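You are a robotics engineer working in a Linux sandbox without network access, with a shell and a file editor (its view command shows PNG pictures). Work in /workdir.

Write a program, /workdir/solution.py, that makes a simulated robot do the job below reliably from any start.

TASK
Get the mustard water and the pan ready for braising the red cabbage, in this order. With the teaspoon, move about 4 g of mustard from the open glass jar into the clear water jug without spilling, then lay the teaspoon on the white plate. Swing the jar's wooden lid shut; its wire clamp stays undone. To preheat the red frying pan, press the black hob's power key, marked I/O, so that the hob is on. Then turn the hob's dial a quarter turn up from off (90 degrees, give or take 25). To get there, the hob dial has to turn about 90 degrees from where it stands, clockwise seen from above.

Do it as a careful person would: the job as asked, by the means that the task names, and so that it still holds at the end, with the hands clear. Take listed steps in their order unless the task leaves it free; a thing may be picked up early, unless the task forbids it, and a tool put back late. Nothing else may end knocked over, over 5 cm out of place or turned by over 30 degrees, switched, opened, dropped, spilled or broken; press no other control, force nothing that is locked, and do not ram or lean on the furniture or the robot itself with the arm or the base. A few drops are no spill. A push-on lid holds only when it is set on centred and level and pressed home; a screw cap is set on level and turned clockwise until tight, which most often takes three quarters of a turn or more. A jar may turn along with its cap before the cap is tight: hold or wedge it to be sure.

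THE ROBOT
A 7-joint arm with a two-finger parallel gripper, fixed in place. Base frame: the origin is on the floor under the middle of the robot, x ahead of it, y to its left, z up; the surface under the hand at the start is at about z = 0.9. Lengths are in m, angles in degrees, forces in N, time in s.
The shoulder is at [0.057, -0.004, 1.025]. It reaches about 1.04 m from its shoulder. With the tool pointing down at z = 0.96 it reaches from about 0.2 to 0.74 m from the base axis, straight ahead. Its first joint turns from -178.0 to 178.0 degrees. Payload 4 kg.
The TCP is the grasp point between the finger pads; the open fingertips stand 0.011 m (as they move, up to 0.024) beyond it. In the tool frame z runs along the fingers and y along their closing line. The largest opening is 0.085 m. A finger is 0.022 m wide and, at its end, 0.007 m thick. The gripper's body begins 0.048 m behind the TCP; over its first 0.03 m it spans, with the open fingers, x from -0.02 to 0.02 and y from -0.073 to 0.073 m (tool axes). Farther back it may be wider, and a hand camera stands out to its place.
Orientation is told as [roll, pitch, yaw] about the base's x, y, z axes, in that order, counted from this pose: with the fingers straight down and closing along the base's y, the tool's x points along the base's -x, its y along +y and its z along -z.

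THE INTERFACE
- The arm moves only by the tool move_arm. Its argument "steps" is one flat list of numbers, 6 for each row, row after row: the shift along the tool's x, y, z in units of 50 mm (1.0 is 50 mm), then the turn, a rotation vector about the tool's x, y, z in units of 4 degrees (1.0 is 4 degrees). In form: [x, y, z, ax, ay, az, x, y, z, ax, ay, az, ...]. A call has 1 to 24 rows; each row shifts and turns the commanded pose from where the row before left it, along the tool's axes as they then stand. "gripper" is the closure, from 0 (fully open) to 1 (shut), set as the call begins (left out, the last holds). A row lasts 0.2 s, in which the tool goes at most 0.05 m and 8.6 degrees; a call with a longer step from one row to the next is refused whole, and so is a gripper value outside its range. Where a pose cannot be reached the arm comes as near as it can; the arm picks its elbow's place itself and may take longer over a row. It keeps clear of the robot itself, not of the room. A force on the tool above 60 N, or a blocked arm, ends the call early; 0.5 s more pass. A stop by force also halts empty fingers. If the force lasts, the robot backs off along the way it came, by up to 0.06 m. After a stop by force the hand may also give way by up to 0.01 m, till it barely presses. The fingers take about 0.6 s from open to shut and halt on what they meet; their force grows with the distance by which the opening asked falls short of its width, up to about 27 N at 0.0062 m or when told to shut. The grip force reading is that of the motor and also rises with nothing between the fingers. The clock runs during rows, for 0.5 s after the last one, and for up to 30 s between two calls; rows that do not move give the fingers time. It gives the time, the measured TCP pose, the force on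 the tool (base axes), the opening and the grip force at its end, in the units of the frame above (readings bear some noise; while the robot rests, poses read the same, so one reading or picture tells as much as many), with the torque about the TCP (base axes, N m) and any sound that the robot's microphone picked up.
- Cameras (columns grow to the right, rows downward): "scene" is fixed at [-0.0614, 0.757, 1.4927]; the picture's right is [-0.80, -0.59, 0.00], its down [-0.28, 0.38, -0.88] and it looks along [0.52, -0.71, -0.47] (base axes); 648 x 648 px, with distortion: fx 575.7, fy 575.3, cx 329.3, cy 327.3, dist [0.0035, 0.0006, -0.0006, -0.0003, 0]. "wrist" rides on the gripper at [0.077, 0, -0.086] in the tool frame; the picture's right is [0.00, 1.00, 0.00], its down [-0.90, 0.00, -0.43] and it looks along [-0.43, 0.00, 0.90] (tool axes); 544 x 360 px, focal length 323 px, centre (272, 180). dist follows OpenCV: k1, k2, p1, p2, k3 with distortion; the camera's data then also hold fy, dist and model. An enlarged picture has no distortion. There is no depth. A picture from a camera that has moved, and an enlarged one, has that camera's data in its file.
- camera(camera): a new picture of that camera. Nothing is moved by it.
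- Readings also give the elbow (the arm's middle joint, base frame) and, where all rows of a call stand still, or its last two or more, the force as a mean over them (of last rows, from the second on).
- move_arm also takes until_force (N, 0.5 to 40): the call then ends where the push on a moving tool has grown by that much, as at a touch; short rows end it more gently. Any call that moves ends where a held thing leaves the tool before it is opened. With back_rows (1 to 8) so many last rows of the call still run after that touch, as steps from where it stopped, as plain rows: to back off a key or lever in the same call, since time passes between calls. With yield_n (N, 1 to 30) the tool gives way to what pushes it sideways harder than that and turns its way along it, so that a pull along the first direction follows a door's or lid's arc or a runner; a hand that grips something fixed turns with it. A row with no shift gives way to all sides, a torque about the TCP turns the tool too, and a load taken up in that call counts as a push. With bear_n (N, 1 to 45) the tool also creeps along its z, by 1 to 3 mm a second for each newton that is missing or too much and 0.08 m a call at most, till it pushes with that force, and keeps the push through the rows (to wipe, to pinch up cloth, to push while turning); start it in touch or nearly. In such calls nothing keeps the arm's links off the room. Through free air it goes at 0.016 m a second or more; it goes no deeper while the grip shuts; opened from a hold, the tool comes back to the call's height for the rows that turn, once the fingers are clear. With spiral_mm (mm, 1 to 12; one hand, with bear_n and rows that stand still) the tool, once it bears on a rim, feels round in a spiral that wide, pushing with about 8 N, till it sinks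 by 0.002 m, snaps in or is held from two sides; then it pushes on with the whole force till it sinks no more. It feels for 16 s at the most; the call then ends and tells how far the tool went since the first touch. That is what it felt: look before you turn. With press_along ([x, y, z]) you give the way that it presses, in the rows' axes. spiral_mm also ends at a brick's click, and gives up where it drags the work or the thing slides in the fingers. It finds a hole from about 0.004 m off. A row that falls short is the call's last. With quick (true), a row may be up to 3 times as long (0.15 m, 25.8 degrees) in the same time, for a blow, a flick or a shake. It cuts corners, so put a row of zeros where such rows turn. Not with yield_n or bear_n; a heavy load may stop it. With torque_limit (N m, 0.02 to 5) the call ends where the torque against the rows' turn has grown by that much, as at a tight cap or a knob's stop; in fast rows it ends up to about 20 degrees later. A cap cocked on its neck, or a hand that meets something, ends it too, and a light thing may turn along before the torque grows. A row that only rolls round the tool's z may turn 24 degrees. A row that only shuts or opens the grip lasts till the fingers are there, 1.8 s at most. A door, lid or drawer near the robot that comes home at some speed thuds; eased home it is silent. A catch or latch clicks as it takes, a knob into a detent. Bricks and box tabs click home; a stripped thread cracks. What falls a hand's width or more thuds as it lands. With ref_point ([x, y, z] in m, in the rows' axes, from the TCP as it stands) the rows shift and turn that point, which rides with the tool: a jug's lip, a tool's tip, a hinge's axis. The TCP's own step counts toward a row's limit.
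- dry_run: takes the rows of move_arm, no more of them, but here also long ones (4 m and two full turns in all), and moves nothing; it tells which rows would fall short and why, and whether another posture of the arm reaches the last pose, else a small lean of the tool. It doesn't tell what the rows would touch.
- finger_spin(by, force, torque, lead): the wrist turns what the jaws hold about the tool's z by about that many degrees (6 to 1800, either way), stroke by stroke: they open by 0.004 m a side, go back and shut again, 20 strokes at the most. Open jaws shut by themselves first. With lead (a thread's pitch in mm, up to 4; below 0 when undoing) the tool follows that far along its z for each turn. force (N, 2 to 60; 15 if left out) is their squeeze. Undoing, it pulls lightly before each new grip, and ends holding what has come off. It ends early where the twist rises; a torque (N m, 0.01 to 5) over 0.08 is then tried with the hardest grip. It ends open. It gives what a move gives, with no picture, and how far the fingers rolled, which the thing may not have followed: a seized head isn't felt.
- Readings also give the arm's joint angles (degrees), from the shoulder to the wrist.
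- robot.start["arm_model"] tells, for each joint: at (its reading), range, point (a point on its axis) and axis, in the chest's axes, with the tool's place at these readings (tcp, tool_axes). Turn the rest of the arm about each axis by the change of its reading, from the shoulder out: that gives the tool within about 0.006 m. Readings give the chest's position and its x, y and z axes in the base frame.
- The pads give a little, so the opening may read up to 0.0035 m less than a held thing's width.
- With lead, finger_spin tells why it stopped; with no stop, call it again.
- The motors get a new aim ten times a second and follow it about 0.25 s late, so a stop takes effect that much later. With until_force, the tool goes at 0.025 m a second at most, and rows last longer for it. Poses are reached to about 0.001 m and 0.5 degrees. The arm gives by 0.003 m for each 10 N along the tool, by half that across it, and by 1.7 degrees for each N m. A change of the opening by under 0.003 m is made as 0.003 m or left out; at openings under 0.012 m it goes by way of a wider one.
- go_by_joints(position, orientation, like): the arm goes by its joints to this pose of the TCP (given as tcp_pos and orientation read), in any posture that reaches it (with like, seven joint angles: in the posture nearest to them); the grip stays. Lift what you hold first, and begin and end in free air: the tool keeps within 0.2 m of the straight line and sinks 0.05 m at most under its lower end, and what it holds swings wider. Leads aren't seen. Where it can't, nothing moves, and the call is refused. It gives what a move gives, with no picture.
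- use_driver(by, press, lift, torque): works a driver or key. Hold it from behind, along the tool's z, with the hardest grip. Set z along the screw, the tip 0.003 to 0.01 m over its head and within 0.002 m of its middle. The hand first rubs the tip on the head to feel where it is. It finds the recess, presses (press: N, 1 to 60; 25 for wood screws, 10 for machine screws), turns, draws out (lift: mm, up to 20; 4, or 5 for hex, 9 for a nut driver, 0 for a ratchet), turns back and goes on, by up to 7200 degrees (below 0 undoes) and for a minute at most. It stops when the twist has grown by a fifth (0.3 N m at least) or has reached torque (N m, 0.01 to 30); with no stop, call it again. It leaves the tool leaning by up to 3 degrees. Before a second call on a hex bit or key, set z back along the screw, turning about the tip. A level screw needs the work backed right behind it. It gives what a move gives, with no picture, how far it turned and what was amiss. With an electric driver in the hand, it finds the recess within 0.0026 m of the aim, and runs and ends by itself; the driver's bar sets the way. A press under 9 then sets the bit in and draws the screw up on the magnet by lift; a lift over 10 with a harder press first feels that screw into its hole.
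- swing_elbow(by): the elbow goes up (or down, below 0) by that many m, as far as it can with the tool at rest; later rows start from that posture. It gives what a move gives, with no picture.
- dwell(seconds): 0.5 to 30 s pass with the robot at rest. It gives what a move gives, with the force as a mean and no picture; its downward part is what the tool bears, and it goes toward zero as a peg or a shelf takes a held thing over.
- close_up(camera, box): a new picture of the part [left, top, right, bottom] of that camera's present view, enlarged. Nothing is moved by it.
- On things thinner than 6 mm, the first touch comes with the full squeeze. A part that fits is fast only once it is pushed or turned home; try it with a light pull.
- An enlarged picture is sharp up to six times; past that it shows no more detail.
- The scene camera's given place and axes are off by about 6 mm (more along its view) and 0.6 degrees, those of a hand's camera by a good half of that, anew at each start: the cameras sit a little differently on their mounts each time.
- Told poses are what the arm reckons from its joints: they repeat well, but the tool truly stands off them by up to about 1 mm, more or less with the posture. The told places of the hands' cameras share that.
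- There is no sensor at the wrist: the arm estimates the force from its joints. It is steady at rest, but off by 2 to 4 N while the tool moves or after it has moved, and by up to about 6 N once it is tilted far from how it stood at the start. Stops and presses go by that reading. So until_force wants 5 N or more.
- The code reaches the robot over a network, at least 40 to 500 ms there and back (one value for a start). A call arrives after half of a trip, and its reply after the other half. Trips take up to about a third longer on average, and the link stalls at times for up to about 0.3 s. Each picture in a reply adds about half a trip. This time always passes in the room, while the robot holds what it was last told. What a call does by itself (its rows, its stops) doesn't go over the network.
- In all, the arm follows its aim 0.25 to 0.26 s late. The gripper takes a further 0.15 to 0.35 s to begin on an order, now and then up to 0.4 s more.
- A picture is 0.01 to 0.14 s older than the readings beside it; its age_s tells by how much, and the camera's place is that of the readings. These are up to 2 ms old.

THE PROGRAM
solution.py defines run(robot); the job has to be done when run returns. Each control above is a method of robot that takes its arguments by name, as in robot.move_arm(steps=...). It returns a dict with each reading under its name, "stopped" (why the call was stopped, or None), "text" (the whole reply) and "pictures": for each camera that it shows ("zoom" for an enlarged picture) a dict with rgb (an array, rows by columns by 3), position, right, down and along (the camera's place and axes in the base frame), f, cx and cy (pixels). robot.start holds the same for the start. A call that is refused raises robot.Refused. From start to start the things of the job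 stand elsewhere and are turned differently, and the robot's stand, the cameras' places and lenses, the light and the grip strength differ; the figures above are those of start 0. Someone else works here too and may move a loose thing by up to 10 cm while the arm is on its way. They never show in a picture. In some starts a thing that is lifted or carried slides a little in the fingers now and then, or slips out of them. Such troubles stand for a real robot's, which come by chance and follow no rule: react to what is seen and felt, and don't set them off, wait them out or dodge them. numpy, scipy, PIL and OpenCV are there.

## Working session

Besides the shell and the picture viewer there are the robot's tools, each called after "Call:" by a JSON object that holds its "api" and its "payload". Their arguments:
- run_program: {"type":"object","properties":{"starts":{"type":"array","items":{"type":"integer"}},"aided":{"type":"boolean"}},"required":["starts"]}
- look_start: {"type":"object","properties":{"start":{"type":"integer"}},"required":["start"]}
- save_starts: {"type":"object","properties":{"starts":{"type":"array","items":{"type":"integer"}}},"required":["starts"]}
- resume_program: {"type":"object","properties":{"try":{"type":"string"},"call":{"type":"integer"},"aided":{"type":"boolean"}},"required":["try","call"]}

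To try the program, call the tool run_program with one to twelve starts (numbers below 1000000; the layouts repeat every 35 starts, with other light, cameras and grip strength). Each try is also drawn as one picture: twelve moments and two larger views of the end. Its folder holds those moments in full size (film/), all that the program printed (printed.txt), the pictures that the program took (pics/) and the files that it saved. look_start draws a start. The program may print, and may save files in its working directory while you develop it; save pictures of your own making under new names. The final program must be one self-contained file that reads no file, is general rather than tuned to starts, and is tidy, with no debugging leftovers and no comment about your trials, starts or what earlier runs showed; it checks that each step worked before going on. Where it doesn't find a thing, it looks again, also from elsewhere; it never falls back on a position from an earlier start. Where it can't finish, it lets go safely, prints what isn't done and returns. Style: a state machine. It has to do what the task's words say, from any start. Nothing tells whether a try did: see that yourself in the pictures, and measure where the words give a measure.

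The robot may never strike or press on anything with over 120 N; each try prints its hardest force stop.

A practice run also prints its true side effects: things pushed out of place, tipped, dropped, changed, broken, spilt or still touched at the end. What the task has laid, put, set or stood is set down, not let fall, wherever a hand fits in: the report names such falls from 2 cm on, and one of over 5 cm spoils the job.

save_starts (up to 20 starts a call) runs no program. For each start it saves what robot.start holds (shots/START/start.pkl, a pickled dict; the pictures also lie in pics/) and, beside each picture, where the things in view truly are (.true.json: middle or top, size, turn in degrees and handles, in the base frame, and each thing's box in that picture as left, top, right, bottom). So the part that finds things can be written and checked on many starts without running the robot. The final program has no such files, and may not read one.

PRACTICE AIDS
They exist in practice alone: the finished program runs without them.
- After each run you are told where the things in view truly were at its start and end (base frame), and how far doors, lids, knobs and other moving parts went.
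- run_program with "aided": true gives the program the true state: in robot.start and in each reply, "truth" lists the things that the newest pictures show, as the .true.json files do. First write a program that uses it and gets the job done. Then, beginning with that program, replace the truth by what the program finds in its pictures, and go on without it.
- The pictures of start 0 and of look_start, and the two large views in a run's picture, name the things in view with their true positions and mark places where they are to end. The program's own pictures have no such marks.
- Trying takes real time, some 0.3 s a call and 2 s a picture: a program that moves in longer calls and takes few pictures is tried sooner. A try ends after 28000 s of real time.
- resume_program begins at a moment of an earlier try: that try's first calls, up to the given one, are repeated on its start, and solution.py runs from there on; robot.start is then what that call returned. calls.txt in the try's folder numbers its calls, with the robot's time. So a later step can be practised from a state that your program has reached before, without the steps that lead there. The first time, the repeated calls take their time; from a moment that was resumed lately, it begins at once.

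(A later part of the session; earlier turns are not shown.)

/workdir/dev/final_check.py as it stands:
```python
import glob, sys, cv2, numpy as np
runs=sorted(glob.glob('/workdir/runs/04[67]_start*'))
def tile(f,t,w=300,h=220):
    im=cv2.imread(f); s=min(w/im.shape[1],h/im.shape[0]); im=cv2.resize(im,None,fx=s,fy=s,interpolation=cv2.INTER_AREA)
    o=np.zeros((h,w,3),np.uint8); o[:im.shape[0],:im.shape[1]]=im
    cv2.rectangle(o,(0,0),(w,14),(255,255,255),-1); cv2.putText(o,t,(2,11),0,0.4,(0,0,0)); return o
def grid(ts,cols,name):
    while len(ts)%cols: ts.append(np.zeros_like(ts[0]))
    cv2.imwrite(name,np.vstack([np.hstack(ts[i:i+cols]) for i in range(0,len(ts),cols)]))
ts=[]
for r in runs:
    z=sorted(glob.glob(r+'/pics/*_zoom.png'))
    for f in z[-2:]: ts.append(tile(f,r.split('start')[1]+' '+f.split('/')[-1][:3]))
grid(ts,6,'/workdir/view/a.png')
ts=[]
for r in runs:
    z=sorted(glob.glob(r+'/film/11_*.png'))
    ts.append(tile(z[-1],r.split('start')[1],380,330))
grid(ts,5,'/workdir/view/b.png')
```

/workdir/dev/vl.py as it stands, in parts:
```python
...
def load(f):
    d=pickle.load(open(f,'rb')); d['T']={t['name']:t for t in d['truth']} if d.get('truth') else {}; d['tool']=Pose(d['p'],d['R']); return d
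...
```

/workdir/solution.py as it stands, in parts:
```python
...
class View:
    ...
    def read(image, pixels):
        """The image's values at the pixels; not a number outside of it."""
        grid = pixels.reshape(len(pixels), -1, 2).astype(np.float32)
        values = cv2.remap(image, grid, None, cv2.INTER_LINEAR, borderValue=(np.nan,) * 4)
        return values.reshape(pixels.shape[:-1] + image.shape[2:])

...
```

Call:
{"api": "resume_program", "payload": {"try": "046_start32", "call": 89}}

```text
start 32: the program ran to its end; ended at 187 s after 3 calls; force stops 0; side effects: spilled 5 ml or g; teaspoon is still touched; something was spilt; picture: runs/051_start32/film.png
truly, at the start (base frame, m): teaspoon middle [0.262, 0.224, 0.907], turned -119.0 degrees; clip-top mustard jar middle [0.65, 0.401, 0.957], turned -76.0 degrees; water jug middle [0.393, 0.165, 0.972], turned -90.0 degrees; side plate middle [0.394, -0.153, 0.91], turned 110.0 degrees; wooden jar lid middle [0.67, 0.322, 1.022], turned to 125.0 degrees (shut 0.0, open 125.0); hob power key middle [0.587, -0.095, 0.952], slid to -0.0 (shut 0.0, open 0.002); hob dial middle [0.587, -0.285, 0.965], turned to 0.0 degrees (shut 0.0, open 235.0)
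truly, at the end (base frame, m): teaspoon middle [0.401, 0.129, 1.084], turned 99.0 degrees; clip-top mustard jar middle [0.65, 0.401, 0.957], turned -76.0 degrees; water jug middle [0.393, 0.165, 0.972], turned -90.0 degrees; side plate middle [0.394, -0.153, 0.91], turned 110.0 degrees; wooden jar lid middle [0.67, 0.322, 1.022], turned to 125.0 degrees (shut 0.0, open 125.0); silicone turner middle [0.647, 0.035, 0.908], turned -180.0 degrees; heap of mustard middle [0.595, 0.344, 0.927]; hot dog bun middle [0.656, 0.29, 0.931]; little mustard dish middle [0.595, 0.343, 0.918], turned -92.0 degrees; frankfurter sausage middle [0.65, 0.297, 0.927]; utensil drawer middle [0.406, 0.3, 0.768], slid to 0.0 (shut 0.0, open 0.34); wire clamp lever middle [0.637, 0.451, 1.017], turned to 154.6 degrees (shut 0.0, open 155.0); burlap cloth middle [0.664, 0.379, 0.901], its own corners [[0.467, 0.486, 0.901], [0.617, 0.159, 0.901], [0.862, 0.272, 0.901], [0.715, 0.6, 0.901]], 100% lying open; wire clamp loop middle [0.634, 0.463, 1.006], turned to 235.0 degrees (shut 0.0, open 235.0); wire clamp bow middle [0.63, 0.477, 1.007], slid to -0.0 (shut 0.0, open 0.009)
truly, parts that move: wooden jar lid turns from 0 (shut) to 125 (open) degrees: 125 at the start, 125 to 125 on the way, 125 at the end; hob power key slides from 0 (shut) to 2 (open) mm: -0 at the start, -0 to -0 on the way, -0 at the end; hob dial turns from 0 (shut) to 235 (open) degrees: 0 at the start, 0 to 0 on the way, 0 at the end; wire clamp lever turns from 0 (shut) to 155 (open) degrees: 155 at the start, 154.6 to 155 on the way, 154.6 at the end; wire clamp loop turns from 0 (shut) to 235 (open) degrees: 235 at the start, 235 to 235 on the way, 235 at the end; wire clamp bow slides from 0 (shut) to 9 (open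) mm: -0 at the start, -0 to -0 on the way, -0 at the end; utensil drawer slides from 0 (shut) to 340 (open) mm: 0 at the start, 0 to 0 on the way, 0 at the end
```

```bash
cd /workdir && cp final_047.py solution.py && md5sum solution.py && ls -d runs/0[45][0-9]* | tail -5
```

```text
94477370ced0b6828b6d6e52e470b8e7  solution.py
runs/047_start913469
runs/048_start196401
runs/049_start913469
runs/050_start497723
runs/051_start32
```

```bash
cd /workdir && cat > dev/final_check10.py <<'EOF'
exec(open('/workdir/dev/final_check.py').read().split("ts=[]")[0])
ts=[]
for r in ['049_start913469','050_start497723','051_start32']:
    fs=sorted(glob.glob('/workdir/runs/%s/pics/*.png'%r))[-3:]
    ts+=[tile(f,r+' '+f.split('/')[-1],620,420) for f in fs]
grid(ts,3,'/workdir/view/a.png')
EOF
python3 dev/final_check10.py; printf 'def run(robot):\n    robot.camera(camera="wrist")\n' > solution.py
```

```text
(no output)
```

View /workdir/view/a.png

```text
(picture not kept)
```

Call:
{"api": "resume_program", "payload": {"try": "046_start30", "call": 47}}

```text
start 30: the program ran to its end; ended at 106 s after 1 calls; force stops 0; side effects: spilled 4 ml or g; teaspoon is still touched; something was spilt; picture: runs/052_start30/film.png
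truly, at the start (base frame, m): teaspoon middle [0.313, 0.427, 0.907], turned 139.0 degrees; clip-top mustard jar middle [0.7, 0.251, 0.957], turned -76.0 degrees; water jug middle [0.428, -0.041, 0.972], turned -93.0 degrees; side plate middle [0.409, -0.353, 0.91], turned -41.0 degrees; wooden jar lid middle [0.72, 0.172, 1.022], turned to 125.0 degrees (shut 0.0, open 125.0); hob power key middle [0.637, -0.245, 0.952], slid to -0.0 (shut 0.0, open 0.002); hob dial middle [0.637, -0.435, 0.965], turned to 0.0 degrees (shut 0.0, open 235.0)
truly, at the end (base frame, m): teaspoon middle [0.409, -0.072, 1.083], turned 66.0 degrees; clip-top mustard jar middle [0.699, 0.25, 0.957], turned -76.0 degrees; water jug middle [0.428, -0.041, 0.972], turned -93.0 degrees; side plate middle [0.409, -0.353, 0.91], turned -41.0 degrees; wooden jar lid middle [0.72, 0.172, 1.022], turned to 125.0 degrees (shut 0.0, open 125.0); hob power key middle [0.637, -0.245, 0.952], slid to -0.0 (shut 0.0, open 0.002); hob dial middle [0.637, -0.435, 0.965], turned to 0.0 degrees (shut 0.0, open 235.0); silicone turner middle [0.697, -0.115, 0.908], turned 180.0 degrees; heap of mustard middle [0.645, 0.193, 0.927]; little mustard dish middle [0.645, 0.193, 0.918], turned -93.0 degrees; hot dog bun middle [0.706, 0.14, 0.931]; frankfurter sausage middle [0.7, 0.147, 0.927]
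truly, parts that move: wooden jar lid turns from 0 (shut) to 125 (open) degrees: 125 at the start, 125 to 125 on the way, 125 at the end; hob power key slides from 0 (shut) to 2 (open) mm: -0 at the start, -0 to -0 on the way, -0 at the end; hob dial turns from 0 (shut) to 235 (open) degrees: 0 at the start, 0 to 0 on the way, 0 at the end; wire clamp lever turns from 0 (shut) to 155 (open) degrees: 155 at the start, 154.2 to 155 on the way, 154.2 at the end; wire clamp bow slides from 0 (shut) to 9 (open) mm: -0 at the start, -0 to -0 on the way, -0 at the end
```

Call:
{"api": "resume_program", "payload": {"try": "046_start31", "call": 46}}

```text
start 31: the program ran to its end; ended at 98 s after 1 calls; force stops 0; side effects: spilled 4 ml or g; teaspoon is still touched; something was spilt; picture: runs/053_start31/film.png
truly, at the start (base frame, m): teaspoon middle [0.353, 0.411, 0.907], turned 3.0 degrees; clip-top mustard jar middle [0.65, 0.351, 0.957], turned -76.0 degrees; water jug middle [0.335, 0.114, 0.972], turned -44.0 degrees; side plate middle [0.346, -0.266, 0.91], turned -166.0 degrees; wooden jar lid middle [0.67, 0.272, 1.022], turned to 125.0 degrees (shut 0.0, open 125.0); hob power key middle [0.587, -0.145, 0.952], slid to -0.0 (shut 0.0, open 0.002); hob dial middle [0.587, -0.335, 0.965], turned to 0.0 degrees (shut 0.0, open 235.0); heap of mustard middle [0.595, 0.294, 0.927]
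truly, at the end (base frame, m): teaspoon middle [0.33, 0.079, 1.084], turned 96.0 degrees; clip-top mustard jar middle [0.65, 0.351, 0.957], turned -76.0 degrees; water jug middle [0.335, 0.114, 0.972], turned -44.0 degrees; side plate middle [0.346, -0.266, 0.91], turned -166.0 degrees; wooden jar lid middle [0.67, 0.272, 1.022], turned to 125.0 degrees (shut 0.0, open 125.0); hob power key middle [0.587, -0.145, 0.952], slid to -0.0 (shut 0.0, open 0.002); hob dial middle [0.587, -0.335, 0.965], turned to 0.0 degrees (shut 0.0, open 235.0); silicone turner middle [0.647, -0.015, 0.908], turned 180.0 degrees; heap of mustard middle [0.595, 0.294, 0.927]; little mustard dish middle [0.595, 0.293, 0.918], turned -92.0 degrees; hot dog bun middle [0.656, 0.24, 0.931]; frankfurter sausage middle [0.65, 0.247, 0.927]
truly, parts that move: wooden jar lid turns from 0 (shut) to 125 (open) degrees: 125 at the start, 125 to 125 on the way, 125 at the end; hob power key slides from 0 (shut) to 2 (open) mm: -0 at the start, -0 to -0 on the way, -0 at the end; hob dial turns from 0 (shut) to 235 (open) degrees: 0 at the start, 0 to 0 on the way, 0 at the end; wire clamp lever turns from 0 (shut) to 155 (open) degrees: 155 at the start, 154.3 to 155 on the way, 154.3 at the end; wire clamp bow slides from 0 (shut) to 9 (open) mm: -0 at the start, -0 to -0 on the way, -0 at the end; wire clamp loop turns from 0 (shut) to 235 (open) degrees: 235 at the start, 235 to 235 on the way, 235 at the end; utensil drawer slides from 0 (shut) to 340 (open) mm: 0 at the start, 0 to 0 on the way, 0 at the end
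```

Call:
{"api": "resume_program", "payload": {"try": "046_start33", "call": 67}}

```text
start 33: the program ran to its end; ended at 142 s after 1 calls; force stops 0; side effects: spilled 4 ml or g; teaspoon is still touched; something was spilt; picture: runs/054_start33/film.png
truly, at the start (base frame, m): teaspoon middle [0.382, 0.433, 0.907], turned 165.0 degrees; clip-top mustard jar middle [0.65, 0.351, 0.957], turned -76.0 degrees; water jug middle [0.354, 0.093, 0.972], turned -24.0 degrees; side plate middle [0.326, -0.164, 0.91], turned -179.0 degrees; wooden jar lid middle [0.67, 0.272, 1.022], turned to 125.0 degrees (shut 0.0, open 125.0); hob power key middle [0.587, -0.145, 0.952], slid to -0.0 (shut 0.0, open 0.002); hob dial middle [0.587, -0.335, 0.965], turned to 0.0 degrees (shut 0.0, open 235.0); silicone turner middle [0.647, -0.015, 0.908], turned -180.0 degrees
truly, at the end (base frame, m): teaspoon middle [0.341, 0.047, 1.084], turned 89.0 degrees; clip-top mustard jar middle [0.65, 0.351, 0.957], turned -76.0 degrees; water jug middle [0.354, 0.093, 0.972], turned -24.0 degrees; side plate middle [0.326, -0.164, 0.91], turned -179.0 degrees; wooden jar lid middle [0.67, 0.272, 1.022], turned to 125.0 degrees (shut 0.0, open 125.0); hob power key middle [0.587, -0.145, 0.952], slid to -0.0 (shut 0.0, open 0.002); hob dial middle [0.587, -0.335, 0.965], turned to 0.0 degrees (shut 0.0, open 235.0); silicone turner middle [0.647, -0.015, 0.908], turned -180.0 degrees; heap of mustard middle [0.597, 0.302, 0.927]; hot dog bun middle [0.656, 0.24, 0.931]; frankfurter sausage middle [0.65, 0.247, 0.927]; little mustard dish middle [0.597, 0.301, 0.918], turned -142.0 degrees
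truly, parts that move: wooden jar lid turns from 0 (shut) to 125 (open) degrees: 125 at the start, 125 to 125 on the way, 125 at the end; hob power key slides from 0 (shut) to 2 (open) mm: -0 at the start, -0 to -0 on the way, -0 at the end; hob dial turns from 0 (shut) to 235 (open) degrees: 0 at the start, 0 to 0 on the way, 0 at the end; wire clamp lever turns from 0 (shut) to 155 (open) degrees: 155 at the start, 153.9 to 155 on the way, 153.9 at the end
```

Call:
{"api": "resume_program", "payload": {"try": "046_start34", "call": 67}}

```text
start 34: the program ran to its end; ended at 152 s after 1 calls; force stops 0; side effects: spilled 4 ml or g; teaspoon is still touched; something was spilt; picture: runs/055_start34/film.png
truly, at the start (base frame, m): teaspoon middle [0.274, 0.439, 0.907], turned 84.0 degrees; clip-top mustard jar middle [0.7, 0.401, 0.957], turned -76.0 degrees; water jug middle [0.365, 0.157, 0.972], turned -155.0 degrees; side plate middle [0.437, -0.216, 0.91], turned -31.0 degrees; wooden jar lid middle [0.72, 0.322, 1.022], turned to 125.0 degrees (shut 0.0, open 125.0); hob power key middle [0.637, -0.095, 0.952], slid to -0.0 (shut 0.0, open 0.002); hob dial middle [0.637, -0.285, 0.965], turned to 0.0 degrees (shut 0.0, open 235.0); silicone turner middle [0.697, 0.035, 0.908], turned -180.0 degrees
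truly, at the end (base frame, m): teaspoon middle [0.384, 0.115, 1.085], turned 97.0 degrees; clip-top mustard jar middle [0.7, 0.401, 0.957], turned -76.0 degrees; water jug middle [0.365, 0.157, 0.972], turned -155.0 degrees; side plate middle [0.437, -0.216, 0.91], turned -31.0 degrees; wooden jar lid middle [0.72, 0.322, 1.021], turned to 125.0 degrees (shut 0.0, open 125.0); hob power key middle [0.637, -0.095, 0.952], slid to -0.0 (shut 0.0, open 0.002); hob dial middle [0.637, -0.285, 0.965], turned to 0.0 degrees (shut 0.0, open 235.0); silicone turner middle [0.697, 0.035, 0.908], turned -180.0 degrees; heap of mustard middle [0.645, 0.344, 0.927]; little mustard dish middle [0.645, 0.343, 0.918], turned -93.0 degrees; hot dog bun middle [0.706, 0.29, 0.931]; frankfurter sausage middle [0.7, 0.297, 0.927]
truly, parts that move: wooden jar lid turns from 0 (shut) to 125 (open) degrees: 125 at the start, 125 to 125 on the way, 125 at the end; hob power key slides from 0 (shut) to 2 (open) mm: -0 at the start, -0 to -0 on the way, -0 at the end; hob dial turns from 0 (shut) to 235 (open) degrees: 0 at the start, 0 to 0 on the way, 0 at the end; wire clamp lever turns from 0 (shut) to 155 (open) degrees: 155 at the start, 154.2 to 155 on the way, 154.2 at the end; wire clamp loop turns from 0 (shut) to 235 (open) degrees: 235 at the start, 235 to 235 on the way, 235 at the end; wire clamp bow slides from 0 (shut) to 9 (open) mm: -0 at the start, -0 to -0 on the way, -0 at the end
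```

Call:
{"api": "resume_program", "payload": {"try": "047_start174007", "call": 65}}

```text
start 174007: the program ran to its end; ended at 146 s after 1 calls; force stops 0; side effects: spilled 4 ml or g; teaspoon is still touched; something was spilt; picture: runs/056_start174007/film.png
truly, at the start (base frame, m): teaspoon middle [0.283, 0.465, 0.907], turned -62.0 degrees; clip-top mustard jar middle [0.7, 0.301, 0.957], turned -76.0 degrees; water jug middle [0.383, 0.032, 0.972], turned -171.0 degrees; side plate middle [0.417, -0.256, 0.91], turned 109.0 degrees; wooden jar lid middle [0.72, 0.222, 1.022], turned to 125.0 degrees (shut 0.0, open 125.0); hob power key middle [0.637, -0.195, 0.952], slid to -0.0 (shut 0.0, open 0.002); hob dial middle [0.637, -0.385, 0.965], turned to 0.0 degrees (shut 0.0, open 235.0); wire clamp lever middle [0.687, 0.351, 1.017], turned to 155.0 degrees (shut 0.0, open 155.0); heap of mustard middle [0.645, 0.244, 0.927]; little mustard dish middle [0.645, 0.243, 0.918], turned -92.0 degrees
truly, at the end (base frame, m): teaspoon middle [0.387, -0.013, 1.085], turned 76.0 degrees; clip-top mustard jar middle [0.7, 0.301, 0.957], turned -76.0 degrees; water jug middle [0.383, 0.032, 0.972], turned -171.0 degrees; side plate middle [0.417, -0.256, 0.91], turned 109.0 degrees; wooden jar lid middle [0.72, 0.222, 1.022], turned to 125.0 degrees (shut 0.0, open 125.0); hob power key middle [0.637, -0.195, 0.952], slid to -0.0 (shut 0.0, open 0.002); hob dial middle [0.637, -0.385, 0.965], turned to 0.0 degrees (shut 0.0, open 235.0); silicone turner middle [0.697, -0.065, 0.908], turned 180.0 degrees; utensil drawer middle [0.456, 0.2, 0.768], slid to 0.0 (shut 0.0, open 0.34); heap of mustard middle [0.645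, 0.244, 0.927]; little mustard dish middle [0.645, 0.243, 0.918], turned -92.0 degrees; hot dog bun middle [0.706, 0.19, 0.931]; frankfurter sausage middle [0.7, 0.197, 0.927]
truly, parts that move: wooden jar lid turns from 0 (shut) to 125 (open) degrees: 125 at the start, 125 to 125 on the way, 125 at the end; hob power key slides from 0 (shut) to 2 (open) mm: -0 at the start, -0 to -0 on the way, -0 at the end; hob dial turns from 0 (shut) to 235 (open) degrees: 0 at the start, 0 to 0 on the way, 0 at the end; wire clamp lever turns from 0 (shut) to 155 (open) degrees: 155 at the start, 154.3 to 155 on the way, 154.3 at the end; utensil drawer slides from 0 (shut) to 340 (open) mm: 0 at the start, 0 to 0 on the way, 0 at the end; cutlery drawer slides from 0 (shut) to 340 (open) mm: 0 at the start, 0 to 0 on the way, 0 at the end
```

Call:
{"api": "resume_program", "payload": {"try": "047_start194238", "call": 65}}

```text
start 194238: the program ran to its end; ended at 148 s after 1 calls; force stops 0; side effects: spilled 4 ml or g; teaspoon is still touched; something was spilt; picture: runs/057_start194238/film.png
truly, at the start (base frame, m): teaspoon middle [0.388, 0.424, 0.907], turned -56.0 degrees; clip-top mustard jar middle [0.65, 0.251, 0.957], turned -76.0 degrees; water jug middle [0.307, 0.021, 0.972], turned 95.0 degrees; side plate middle [0.347, -0.275, 0.91], turned 161.0 degrees; wooden jar lid middle [0.67, 0.172, 1.022], turned to 125.0 degrees (shut 0.0, open 125.0); hob power key middle [0.587, -0.245, 0.952], slid to -0.0 (shut 0.0, open 0.002); hob dial middle [0.587, -0.435, 0.965], turned to 0.0 degrees (shut 0.0, open 235.0); heap of mustard middle [0.595, 0.194, 0.927]; little mustard dish middle [0.595, 0.193, 0.918],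 turned -92.0 degrees; hot dog bun middle [0.656, 0.14, 0.931]; frankfurter sausage middle [0.65, 0.147, 0.927]; silicone turner middle [0.647, -0.115, 0.908], turned -180.0 degrees; wire clamp lever middle [0.637, 0.301, 1.017], turned to 155.0 degrees (shut 0.0, open 155.0); wire clamp loop middle [0.634, 0.313, 1.006], turned to 235.0 degrees (shut 0.0, open 235.0); wire clamp bow middle [0.63, 0.327, 1.007], slid to -0.0 (shut 0.0, open 0.009)
truly, at the end (base frame, m): teaspoon middle [0.294, -0.039, 1.085], turned 72.0 degrees; clip-top mustard jar middle [0.65, 0.251, 0.957], turned -76.0 degrees; water jug middle [0.307, 0.021, 0.972], turned 95.0 degrees; side plate middle [0.347, -0.275, 0.91], turned 161.0 degrees; wooden jar lid middle [0.67, 0.172, 1.022], turned to 125.0 degrees (shut 0.0, open 125.0); hob power key middle [0.587, -0.245, 0.952], slid to -0.0 (shut 0.0, open 0.002); hob dial middle [0.587, -0.435, 0.965], turned to 0.0 degrees (shut 0.0, open 235.0); silicone turner middle [0.647, -0.115, 0.908], turned -180.0 degrees; heap of mustard middle [0.595, 0.194, 0.927]; little mustard dish middle [0.595, 0.193, 0.918], turned -92.0 degrees
truly, parts that move: wooden jar lid turns from 0 (shut) to 125 (open) degrees: 125 at the start, 125 to 125 on the way, 125 at the end; hob power key slides from 0 (shut) to 2 (open) mm: -0 at the start, -0 to -0 on the way, -0 at the end; hob dial turns from 0 (shut) to 235 (open) degrees: 0 at the start, 0 to 0 on the way, 0 at the end; wire clamp lever turns from 0 (shut) to 155 (open) degrees: 155 at the start, 154.3 to 155 on the way, 154.3 at the end; wire clamp loop turns from 0 (shut) to 235 (open) degrees: 235 at the start, 235 to 235 on the way, 235 at the end; wire clamp bow slides from 0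 (shut) to 9 (open) mm: -0 at the start, -0 to -0 on the way, -0 at the end
```

Call:
{"api": "resume_program", "payload": {"try": "047_start422792", "call": 66}}

```text
start 422792: the program ran to its end; ended at 142 s after 1 calls; force stops 0; side effects: spilled 4 ml or g; teaspoon is still touched; something was spilt; picture: runs/058_start422792/film.png
truly, at the start (base frame, m): teaspoon middle [0.423, 0.236, 0.907], turned -153.0 degrees; clip-top mustard jar middle [0.7, 0.301, 0.957], turned -76.0 degrees; water jug middle [0.367, 0.117, 0.972], turned 0.0 degrees; side plate middle [0.394, -0.221, 0.91], turned 8.0 degrees; wooden jar lid middle [0.72, 0.222, 1.022], turned to 125.0 degrees (shut 0.0, open 125.0); hob power key middle [0.637, -0.195, 0.952], slid to -0.0 (shut 0.0, open 0.002); hob dial middle [0.637, -0.385, 0.965], turned to 0.0 degrees (shut 0.0, open 235.0); wire clamp lever middle [0.687, 0.351, 1.017], turned to 155.0 degrees (shut 0.0, open 155.0); wire clamp bow middle [0.68, 0.377, 1.007], slid to -0.0 (shut 0.0, open 0.009); wire clamp loop middle [0.684, 0.363, 1.006], turned to 235.0 degrees (shut 0.0, open 235.0); heap of mustard middle [0.645, 0.244, 0.927]; little mustard dish middle [0.645, 0.243, 0.918], turned -92.0 degrees
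truly, at the end (base frame, m): teaspoon middle [0.352, 0.068, 1.085], turned 92.0 degrees; clip-top mustard jar middle [0.7, 0.301, 0.957], turned -76.0 degrees; water jug middle [0.367, 0.117, 0.972], turned 0.0 degrees; side plate middle [0.394, -0.221, 0.91], turned 8.0 degrees; wooden jar lid middle [0.72, 0.222, 1.022], turned to 125.0 degrees (shut 0.0, open 125.0); hob power key middle [0.637, -0.195, 0.952], slid to -0.0 (shut 0.0, open 0.002); hob dial middle [0.637, -0.385, 0.965], turned to 0.0 degrees (shut 0.0, open 235.0); heap of mustard middle [0.645, 0.244, 0.927]; little mustard dish middle [0.645, 0.243, 0.918], turned -92.0 degrees; silicone turner middle [0.697, -0.065, 0.908], turned 180.0 degrees; frankfurter sausage middle [0.7, 0.197, 0.927]; hot dog bun middle [0.706, 0.19, 0.931]
truly, parts that move: wooden jar lid turns from 0 (shut) to 125 (open) degrees: 125 at the start, 125 to 125 on the way, 125 at the end; hob power key slides from 0 (shut) to 2 (open) mm: -0 at the start, -0 to -0 on the way, -0 at the end; hob dial turns from 0 (shut) to 235 (open) degrees: 0 at the start, 0 to 0 on the way, 0 at the end; wire clamp lever turns from 0 (shut) to 155 (open) degrees: 155 at the start, 154.3 to 155 on the way, 154.3 at the end; wire clamp bow slides from 0 (shut) to 9 (open) mm: -0 at the start, -0 to -0 on the way, -0 at the end; wire clamp loop turns from 0 (shut) to 235 (open) degrees: 235 at the start, 235 to 235 on the way, 235 at the end; utensil drawer slides from 0 (shut) to 340 (open) mm: 0 at the start, 0 to 0 on the way, 0 at the end
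```

Call:
{"api": "resume_program", "payload": {"try": "047_start448997", "call": 98}}

```text
start 448997: the program ran to its end; ended at 206 s after 1 calls; force stops 0; side effects: spilled 4 ml or g; teaspoon is still touched; something was spilt; picture: runs/059_start448997/film.png
truly, at the start (base frame, m): teaspoon middle [0.416, 0.519, 0.907], turned -83.0 degrees; clip-top mustard jar middle [0.65, 0.351, 0.957], turned -76.0 degrees; water jug middle [0.282, 0.33, 0.972], turned 97.0 degrees; side plate middle [0.325, -0.274, 0.91], turned -88.0 degrees; wooden jar lid middle [0.67, 0.272, 1.022], turned to 125.0 degrees (shut 0.0, open 125.0); hob power key middle [0.587, -0.145, 0.952], slid to -0.0 (shut 0.0, open 0.002); hob dial middle [0.587, -0.335, 0.965], turned to 0.0 degrees (shut 0.0, open 235.0); heap of mustard middle [0.595, 0.294, 0.927]; little mustard dish middle [0.595, 0.293, 0.918], turned -92.0 degrees; hot dog bun middle [0.656, 0.24, 0.931]; frankfurter sausage middle [0.65, 0.247, 0.927]; silicone turner middle [0.647, -0.015, 0.908], turned 180.0 degrees; wire clamp lever middle [0.637, 0.401, 1.017], turned to 155.0 degrees (shut 0.0, open 155.0)
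truly, at the end (base frame, m): teaspoon middle [0.288, 0.264, 1.085], turned 95.0 degrees; clip-top mustard jar middle [0.65, 0.351, 0.957], turned -76.0 degrees; water jug middle [0.282, 0.33, 0.972], turned 97.0 degrees; side plate middle [0.325, -0.274, 0.91], turned -88.0 degrees; wooden jar lid middle [0.67, 0.272, 1.022], turned to 125.0 degrees (shut 0.0, open 125.0); hob power key middle [0.587, -0.145, 0.952], slid to -0.0 (shut 0.0, open 0.002); hob dial middle [0.587, -0.335, 0.965], turned to 0.0 degrees (shut 0.0, open 235.0); heap of mustard middle [0.595, 0.294, 0.927]; little mustard dish middle [0.595, 0.293, 0.918], turned -92.0 degrees; wire clamp lever middle [0.637, 0.401, 1.017], turned to 154.2 degrees (shut 0.0, open 155.0); frankfurter sausage middle [0.65, 0.247, 0.927]; hot dog bun middle [0.656, 0.24, 0.931]; burlap cloth middle [0.664, 0.329, 0.901], its own corners [[0.467, 0.436, 0.901], [0.617, 0.109, 0.901], [0.862, 0.222, 0.901], [0.715, 0.55, 0.901]], 100% lying open
truly, parts that move: wooden jar lid turns from 0 (shut) to 125 (open) degrees: 125 at the start, 125 to 125 on the way, 125 at the end; hob power key slides from 0 (shut) to 2 (open) mm: -0 at the start, -0 to -0 on the way, -0 at the end; hob dial turns from 0 (shut) to 235 (open) degrees: 0 at the start, 0 to 0 on the way, 0 at the end; wire clamp lever turns from 0 (shut) to 155 (open) degrees: 155 at the start, 154.2 to 155 on the way, 154.2 at the end; wire clamp bow slides from 0 (shut) to 9 (open) mm: -0 at the start, -0 to -0 on the way, -0 at the end; wire clamp loop turns from 0 (shut) to 235 (open) degrees: 235 at the start, 235 to 235 on the way, 235 at the end
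```

Call:
{"api": "resume_program", "payload": {"try": "047_start486927", "call": 65}}

```text
start 486927: the program ran to its end; ended at 137 s after 1 calls; force stops 0; side effects: spilled 4 ml or g; teaspoon is still touched; something was spilt; picture: runs/060_start486927/film.png
truly, at the start (base frame, m): teaspoon middle [0.241, 0.399, 0.907], turned 85.0 degrees; clip-top mustard jar middle [0.65, 0.351, 0.957], turned -76.0 degrees; water jug middle [0.334, 0.111, 0.972], turned 121.0 degrees; side plate middle [0.362, -0.226, 0.91], turned 35.0 degrees; wooden jar lid middle [0.67, 0.272, 1.022], turned to 125.0 degrees (shut 0.0, open 125.0); hob power key middle [0.587, -0.145, 0.952], slid to -0.0 (shut 0.0, open 0.002); hob dial middle [0.587, -0.335, 0.965], turned to 0.0 degrees (shut 0.0, open 235.0); red frying pan middle [0.746, -0.339, 0.995], turned -108.0 degrees
truly, at the end (base frame, m): teaspoon middle [0.342, 0.05, 1.085], turned 89.0 degrees; clip-top mustard jar middle [0.65, 0.351, 0.957], turned -76.0 degrees; water jug middle [0.334, 0.111, 0.972], turned 121.0 degrees; side plate middle [0.362, -0.226, 0.91], turned 35.0 degrees; wooden jar lid middle [0.67, 0.272, 1.022], turned to 125.0 degrees (shut 0.0, open 125.0); hob dial middle [0.587, -0.335, 0.965], turned to 0.0 degrees (shut 0.0, open 235.0); silicone turner middle [0.647, -0.015, 0.908], turned 180.0 degrees; heap of mustard middle [0.595, 0.294, 0.927]; little mustard dish middle [0.595, 0.293, 0.918], turned -93.0 degrees; hot dog bun middle [0.656, 0.24, 0.931]; frankfurter sausage middle [0.65, 0.247, 0.927]
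truly, parts that move: wooden jar lid turns from 0 (shut) to 125 (open) degrees: 125 at the start, 125 to 125 on the way, 125 at the end; hob power key slides from 0 (shut) to 2 (open) mm: -0 at the start, -0 to -0 on the way, -0 at the end; hob dial turns from 0 (shut) to 235 (open) degrees: 0 at the start, 0 to 0 on the way, 0 at the end; wire clamp lever turns from 0 (shut) to 155 (open) degrees: 155 at the start, 154.3 to 155 on the way, 154.3 at the end; wire clamp bow slides from 0 (shut) to 9 (open) mm: -0 at the start, -0 to -0 on the way, -0 at the end; wire clamp loop turns from 0 (shut) to 235 (open) degrees: 235 at the start, 235 to 235 on the way, 235 at the end
```

Call:
{"api": "resume_program", "payload": {"try": "047_start490285", "call": 66}}

```text
start 490285: the program ran to its end; ended at 150 s after 1 calls; force stops 0; side effects: spilled 4 ml or g; teaspoon is still touched; something was spilt; picture: runs/061_start490285/film.png
truly, at the start (base frame, m): teaspoon middle [0.416, 0.401, 0.907], turned -95.0 degrees; clip-top mustard jar middle [0.7, 0.351, 0.957], turned -76.0 degrees; water jug middle [0.352, 0.007, 0.972], turned 100.0 degrees; side plate middle [0.439, -0.278, 0.91], turned -144.0 degrees; wooden jar lid middle [0.72, 0.272, 1.022], turned to 125.0 degrees (shut 0.0, open 125.0); hob power key middle [0.637, -0.145, 0.952], slid to -0.0 (shut 0.0, open 0.002); hob dial middle [0.637, -0.335, 0.965], turned to 0.0 degrees (shut 0.0, open 235.0)
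truly, at the end (base frame, m): teaspoon middle [0.338, -0.054, 1.085], turned 68.0 degrees; clip-top mustard jar middle [0.7, 0.351, 0.957], turned -76.0 degrees; water jug middle [0.352, 0.007, 0.972], turned 100.0 degrees; side plate middle [0.439, -0.278, 0.91], turned -144.0 degrees; wooden jar lid middle [0.72, 0.272, 1.022], turned to 125.0 degrees (shut 0.0, open 125.0); hob power key middle [0.637, -0.145, 0.952], slid to -0.0 (shut 0.0, open 0.002); hob dial middle [0.637, -0.335, 0.965], turned to 0.0 degrees (shut 0.0, open 235.0); silicone turner middle [0.697, -0.015, 0.908], turned 180.0 degrees
truly, parts that move: wooden jar lid turns from 0 (shut) to 125 (open) degrees: 125 at the start, 125 to 125 on the way, 125 at the end; hob power key slides from 0 (shut) to 2 (open) mm: -0 at the start, -0 to -0 on the way, -0 at the end; hob dial turns from 0 (shut) to 235 (open) degrees: 0 at the start, 0 to 0 on the way, 0 at the end; wire clamp lever turns from 0 (shut) to 155 (open) degrees: 155 at the start, 154.3 to 155 on the way, 154.3 at the end; wire clamp loop turns from 0 (shut) to 235 (open) degrees: 235 at the start, 235 to 235 on the way, 235 at the end; wire clamp bow slides from 0 (shut) to 9 (open) mm: -0 at the start, -0 to -0 on the way, -0 at the end
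```

Call:
{"api": "resume_program", "payload": {"try": "047_start516512", "call": 68}}

```text
start 516512: the program ran to its end; ended at 147 s after 1 calls; force stops 0; side effects: spilled 4 ml or g; teaspoon is still touched; something was spilt; picture: runs/062_start516512/film.png
truly, at the start (base frame, m): teaspoon middle [0.416, 0.519, 0.907], turned -83.0 degrees; clip-top mustard jar middle [0.65, 0.351, 0.957], turned -76.0 degrees; water jug middle [0.282, 0.33, 0.972], turned 97.0 degrees; side plate middle [0.325, -0.274, 0.91], turned -88.0 degrees; wooden jar lid middle [0.67, 0.272, 1.022], turned to 125.0 degrees (shut 0.0, open 125.0); hob power key middle [0.587, -0.145, 0.952], slid to -0.0 (shut 0.0, open 0.002); hob dial middle [0.587, -0.335, 0.965], turned to 0.0 degrees (shut 0.0, open 235.0); heap of mustard middle [0.595, 0.294, 0.927]; little mustard dish middle [0.595, 0.293, 0.918], turned -92.0 degrees; hot dog bun middle [0.656, 0.24, 0.931]; frankfurter sausage middle [0.65, 0.247, 0.927]; wire clamp lever middle [0.637, 0.401, 1.017], turned to 155.0 degrees (shut 0.0, open 155.0); wire clamp loop middle [0.634, 0.413, 1.006], turned to 235.0 degrees (shut 0.0, open 235.0); wire clamp bow middle [0.63, 0.427, 1.007], slid to -0.0 (shut 0.0, open 0.009); silicone turner middle [0.647, -0.015, 0.908], turned 180.0 degrees; burlap cloth middle [0.664, 0.329, 0.901], its own corners [[0.467, 0.436, 0.901], [0.617, 0.109, 0.901], [0.862, 0.222, 0.901], [0.715, 0.55, 0.901]], 100% lying open
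truly, at the end (base frame, m): teaspoon middle [0.327, 0.295, 1.085], turned 154.0 degrees; clip-top mustard jar middle [0.65, 0.351, 0.957], turned -76.0 degrees; water jug middle [0.282, 0.33, 0.972], turned 97.0 degrees; side plate middle [0.325, -0.274, 0.91], turned -88.0 degrees; wooden jar lid middle [0.67, 0.272, 1.022], turned to 125.0 degrees (shut 0.0, open 125.0); hob power key middle [0.587, -0.145, 0.952], slid to -0.0 (shut 0.0, open 0.002); hob dial middle [0.587, -0.335, 0.965], turned to 0.0 degrees (shut 0.0, open 235.0); heap of mustard middle [0.595, 0.294, 0.927]; little mustard dish middle [0.595, 0.293, 0.918], turned -92.0 degrees; wire clamp lever middle [0.637, 0.401, 1.017], turned to 154.0 degrees (shut 0.0, open 155.0); wire clamp loop middle [0.634, 0.413, 1.006], turned to 235.0 degrees (shut 0.0, open 235.0); wire clamp bow middle [0.63, 0.427, 1.007], slid to -0.0 (shut 0.0, open 0.009); frankfurter sausage middle [0.65, 0.247, 0.927]; hot dog bun middle [0.656, 0.24, 0.931]; burlap cloth middle [0.664, 0.329, 0.901], its own corners [[0.467, 0.436, 0.901], [0.617, 0.109, 0.901], [0.862, 0.222, 0.901], [0.715, 0.55, 0.901]], 100% lying open
truly, parts that move: wooden jar lid turns from 0 (shut) to 125 (open) degrees: 125 at the start, 125 to 125 on the way, 125 at the end; hob power key slides from 0 (shut) to 2 (open) mm: -0 at the start, -0 to -0 on the way, -0 at the end; hob dial turns from 0 (shut) to 235 (open) degrees: 0 at the start, 0 to 0 on the way, 0 at the end; wire clamp lever turns from 0 (shut) to 155 (open) degrees: 155 at the start, 154 to 155 on the way, 154 at the end; wire clamp loop turns from 0 (shut) to 235 (open) degrees: 235 at the start, 235 to 235 on the way, 235 at the end; wire clamp bow slides from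 0 (shut) to 9 (open) mm: -0 at the start, -0 to -0 on the way, -0 at the end
```

Call:
{"api": "resume_program", "payload": {"try": "047_start783102", "call": 78}}

```text
start 783102: the program ran to its end; ended at 198 s after 1 calls; force stops 0; side effects: spilled 4 ml or g; teaspoon is still touched; something was spilt; picture: runs/063_start783102/film.png
truly, at the start (base frame, m): teaspoon middle [0.382, 0.126, 0.907], turned -43.0 degrees; clip-top mustard jar middle [0.65, 0.151, 0.957], turned -76.0 degrees; water jug middle [0.339, -0.099, 0.972], turned 9.0 degrees; side plate middle [0.389, -0.435, 0.91], turned -120.0 degrees; wooden jar lid middle [0.67, 0.072, 1.022], turned to 125.0 degrees (shut 0.0, open 125.0); hob power key middle [0.587, -0.345, 0.952], slid to -0.0 (shut 0.0, open 0.002); hob dial middle [0.587, -0.535, 0.965], turned to 0.0 degrees (shut 0.0, open 235.0)
truly, at the end (base frame, m): teaspoon middle [0.328, -0.052, 1.086], turned -90.0 degrees; clip-top mustard jar middle [0.65, 0.151, 0.957], turned -76.0 degrees; water jug middle [0.339, -0.099, 0.972], turned 9.0 degrees; side plate middle [0.389, -0.435, 0.91], turned -120.0 degrees; wooden jar lid middle [0.67, 0.072, 1.022], turned to 125.0 degrees (shut 0.0, open 125.0); hob power key middle [0.587, -0.345, 0.952], slid to -0.0 (shut 0.0, open 0.002); hob dial middle [0.587, -0.535, 0.965], turned to 0.0 degrees (shut 0.0, open 235.0); heap of mustard middle [0.595, 0.094, 0.927]; little mustard dish middle [0.595, 0.093, 0.918], turned -92.0 degrees; frankfurter sausage middle [0.65, 0.047, 0.927]; hot dog bun middle [0.656, 0.04, 0.931]; wire clamp lever middle [0.637, 0.201, 1.017], turned to 153.4 degrees (shut 0.0, open 155.0); wire clamp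 loop middle [0.634, 0.213, 1.006], turned to 235.0 degrees (shut 0.0, open 235.0); wire clamp bow middle [0.63, 0.227, 1.006], slid to -0.0 (shut 0.0, open 0.009); silicone turner middle [0.647, -0.215, 0.908], turned -180.0 degrees; burlap cloth middle [0.664, 0.129, 0.901], its own corners [[0.467, 0.236, 0.901], [0.617, -0.091, 0.901], [0.862, 0.022, 0.901], [0.715, 0.35, 0.901]], 100% lying open
truly, parts that move: wooden jar lid turns from 0 (shut) to 125 (open) degrees: 125 at the start, 125 to 125 on the way, 125 at the end; hob power key slides from 0 (shut) to 2 (open) mm: -0 at the start, -0 to -0 on the way, -0 at the end; hob dial turns from 0 (shut) to 235 (open) degrees: 0 at the start, 0 to 0 on the way, 0 at the end; wire clamp bow slides from 0 (shut) to 9 (open) mm: -0 at the start, -0 to -0 on the way, -0 at the end; wire clamp lever turns from 0 (shut) to 155 (open) degrees: 155 at the start, 153.4 to 155 on the way, 153.4 at the end; wire clamp loop turns from 0 (shut) to 235 (open) degrees: 235 at the start, 235 to 235 on the way, 235 at the end; utensil drawer slides from 0 (shut) to 340 (open) mm: 0 at the start, 0 to 0 on the way, 0 at the end
```

Call:
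{"api": "resume_program", "payload": {"try": "047_start885311", "call": 48}}

```text
start 885311: the program ran to its end; ended at 103 s after 1 calls; force stops 0; side effects: spilled 4 ml or g; teaspoon is still touched; something was spilt; picture: runs/064_start885311/film.png
truly, at the start (base frame, m): teaspoon middle [0.414, 0.289, 0.907], turned -68.0 degrees; clip-top mustard jar middle [0.7, 0.301, 0.957], turned -76.0 degrees; water jug middle [0.375, 0.097, 0.972], turned -146.0 degrees; side plate middle [0.392, -0.359, 0.91], turned 164.0 degrees; wooden jar lid middle [0.72, 0.222, 1.022], turned to 125.0 degrees (shut 0.0, open 125.0); hob power key middle [0.637, -0.195, 0.952], slid to -0.0 (shut 0.0, open 0.002); hob dial middle [0.637, -0.385, 0.965], turned to 0.0 degrees (shut 0.0, open 235.0); heap of mustard middle [0.645, 0.244, 0.927]; little mustard dish middle [0.645, 0.243, 0.918], turned -92.0 degrees; wire clamp lever middle [0.687, 0.351, 1.017], turned to 155.0 degrees (shut 0.0, open 155.0); wire clamp loop middle [0.684, 0.363, 1.006], turned to 235.0 degrees (shut 0.0, open 235.0); wire clamp bow middle [0.68, 0.377, 1.007], slid to -0.0 (shut 0.0, open 0.009); utensil drawer middle [0.456, 0.2, 0.768], slid to 0.0 (shut 0.0, open 0.34)
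truly, at the end (base frame, m): teaspoon middle [0.385, 0.056, 1.085], turned 88.0 degrees; clip-top mustard jar middle [0.7, 0.301, 0.957], turned -76.0 degrees; water jug middle [0.375, 0.097, 0.972], turned -146.0 degrees; side plate middle [0.392, -0.359, 0.91], turned 164.0 degrees; wooden jar lid middle [0.72, 0.222, 1.022], turned to 125.0 degrees (shut 0.0, open 125.0); hob power key middle [0.637, -0.195, 0.952], slid to -0.0 (shut 0.0, open 0.002); hob dial middle [0.637, -0.385, 0.965], turned to 0.0 degrees (shut 0.0, open 235.0); silicone turner middle [0.697, -0.065, 0.908], turned 180.0 degrees; heap of mustard middle [0.645, 0.244, 0.927]; little mustard dish middle [0.645, 0.243, 0.918], turned -92.0 degrees; frankfurter sausage middle [0.7, 0.197, 0.927]; hot dog bun middle [0.706, 0.19, 0.931]
truly, parts that move: wooden jar lid turns from 0 (shut) to 125 (open) degrees: 125 at the start, 125 to 125 on the way, 125 at the end; hob power key slides from 0 (shut) to 2 (open) mm: -0 at the start, -0 to -0 on the way, -0 at the end; hob dial turns from 0 (shut) to 235 (open) degrees: 0 at the start, 0 to 0 on the way, 0 at the end; wire clamp lever turns from 0 (shut) to 155 (open) degrees: 155 at the start, 154.3 to 155 on the way, 154.3 at the end; wire clamp loop turns from 0 (shut) to 235 (open) degrees: 235 at the start, 235 to 235 on the way, 235 at the end; wire clamp bow slides from 0 (shut) to 9 (open) mm: -0 at the start, -0 to -0 on the way, -0 at the end; utensil drawer slides from 0 (shut) to 340 (open) mm: 0 at the start, 0 to 0 on the way, 0 at the end
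```

```bash
cd /workdir && cp final_047.py solution.py && md5sum solution.py
```

```text
94477370ced0b6828b6d6e52e470b8e7  solution.py
```

```bash
cd /workdir && ls shots | head -50 | tr '\n' ' '; echo; cat > dev/final_check11.py <<'EOF'
import sys; sys.path.insert(0,'/workdir/dev'); sys.path.insert(0,'/workdir')
exec(open('/workdir/dev/final_check.py').read().split("ts=[]")[0])
import json
r='/workdir/runs/046_start33'; P=np.array([0.596,0.297,0.925]); ts=[]
for f in sorted(glob.glob(r+'/pics/*.png')):
    j=json.load(open(f[:-4]+'.json')) 
    if 'position' not in j: continue
    d=P-j['position']; z=d@j['along']
    if z<0.05: continue
    F=j.get('f',j.get('fx')); u=j['cx']+F*(d@j['right'])/z; v=j['cy']+F*(d@j['down'])/z
    im=cv2.imread(f); h,w=im.shape[:2]
    if not(10<u<w-10 and 10<v<h-10): continue
    s=int(F*0.14/z); c=cv2.getRectSubPix(im,(s,s),(u,v)); cv2.imwrite('/tmp/t.png',cv2.resize(c,(300,300),interpolation=cv2.INTER_CUBIC))
    ts.append(tile('/tmp/t.png',f.split('/')[-1],300,300))
grid(ts,6,'/workdir/view/a.png')
EOF
python3 dev/final_check11.py; cat runs/046_start33/printed.txt; ls runs/046_start33/film; grep -rl "mustard dish" shots/33 2>/dev/null
```

```text
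0 1 10 11 116 12 13 14 15 16 17 18 19 2 20 21 22 23 24 25 26 27 28 29 3 350 351 352 353 354 355 356 357 358 359 360 361 362 363 364 365 366 367 368 369 385 386 387 388 389 
All done.
00_0s.png
01_23s.png
02_52s.png
03_71s.png
04_84s.png
05_102s.png
06_114s.png
07_140s.png
08_160s.png
09_196s.png
10_218s.png
11_254s.png
```

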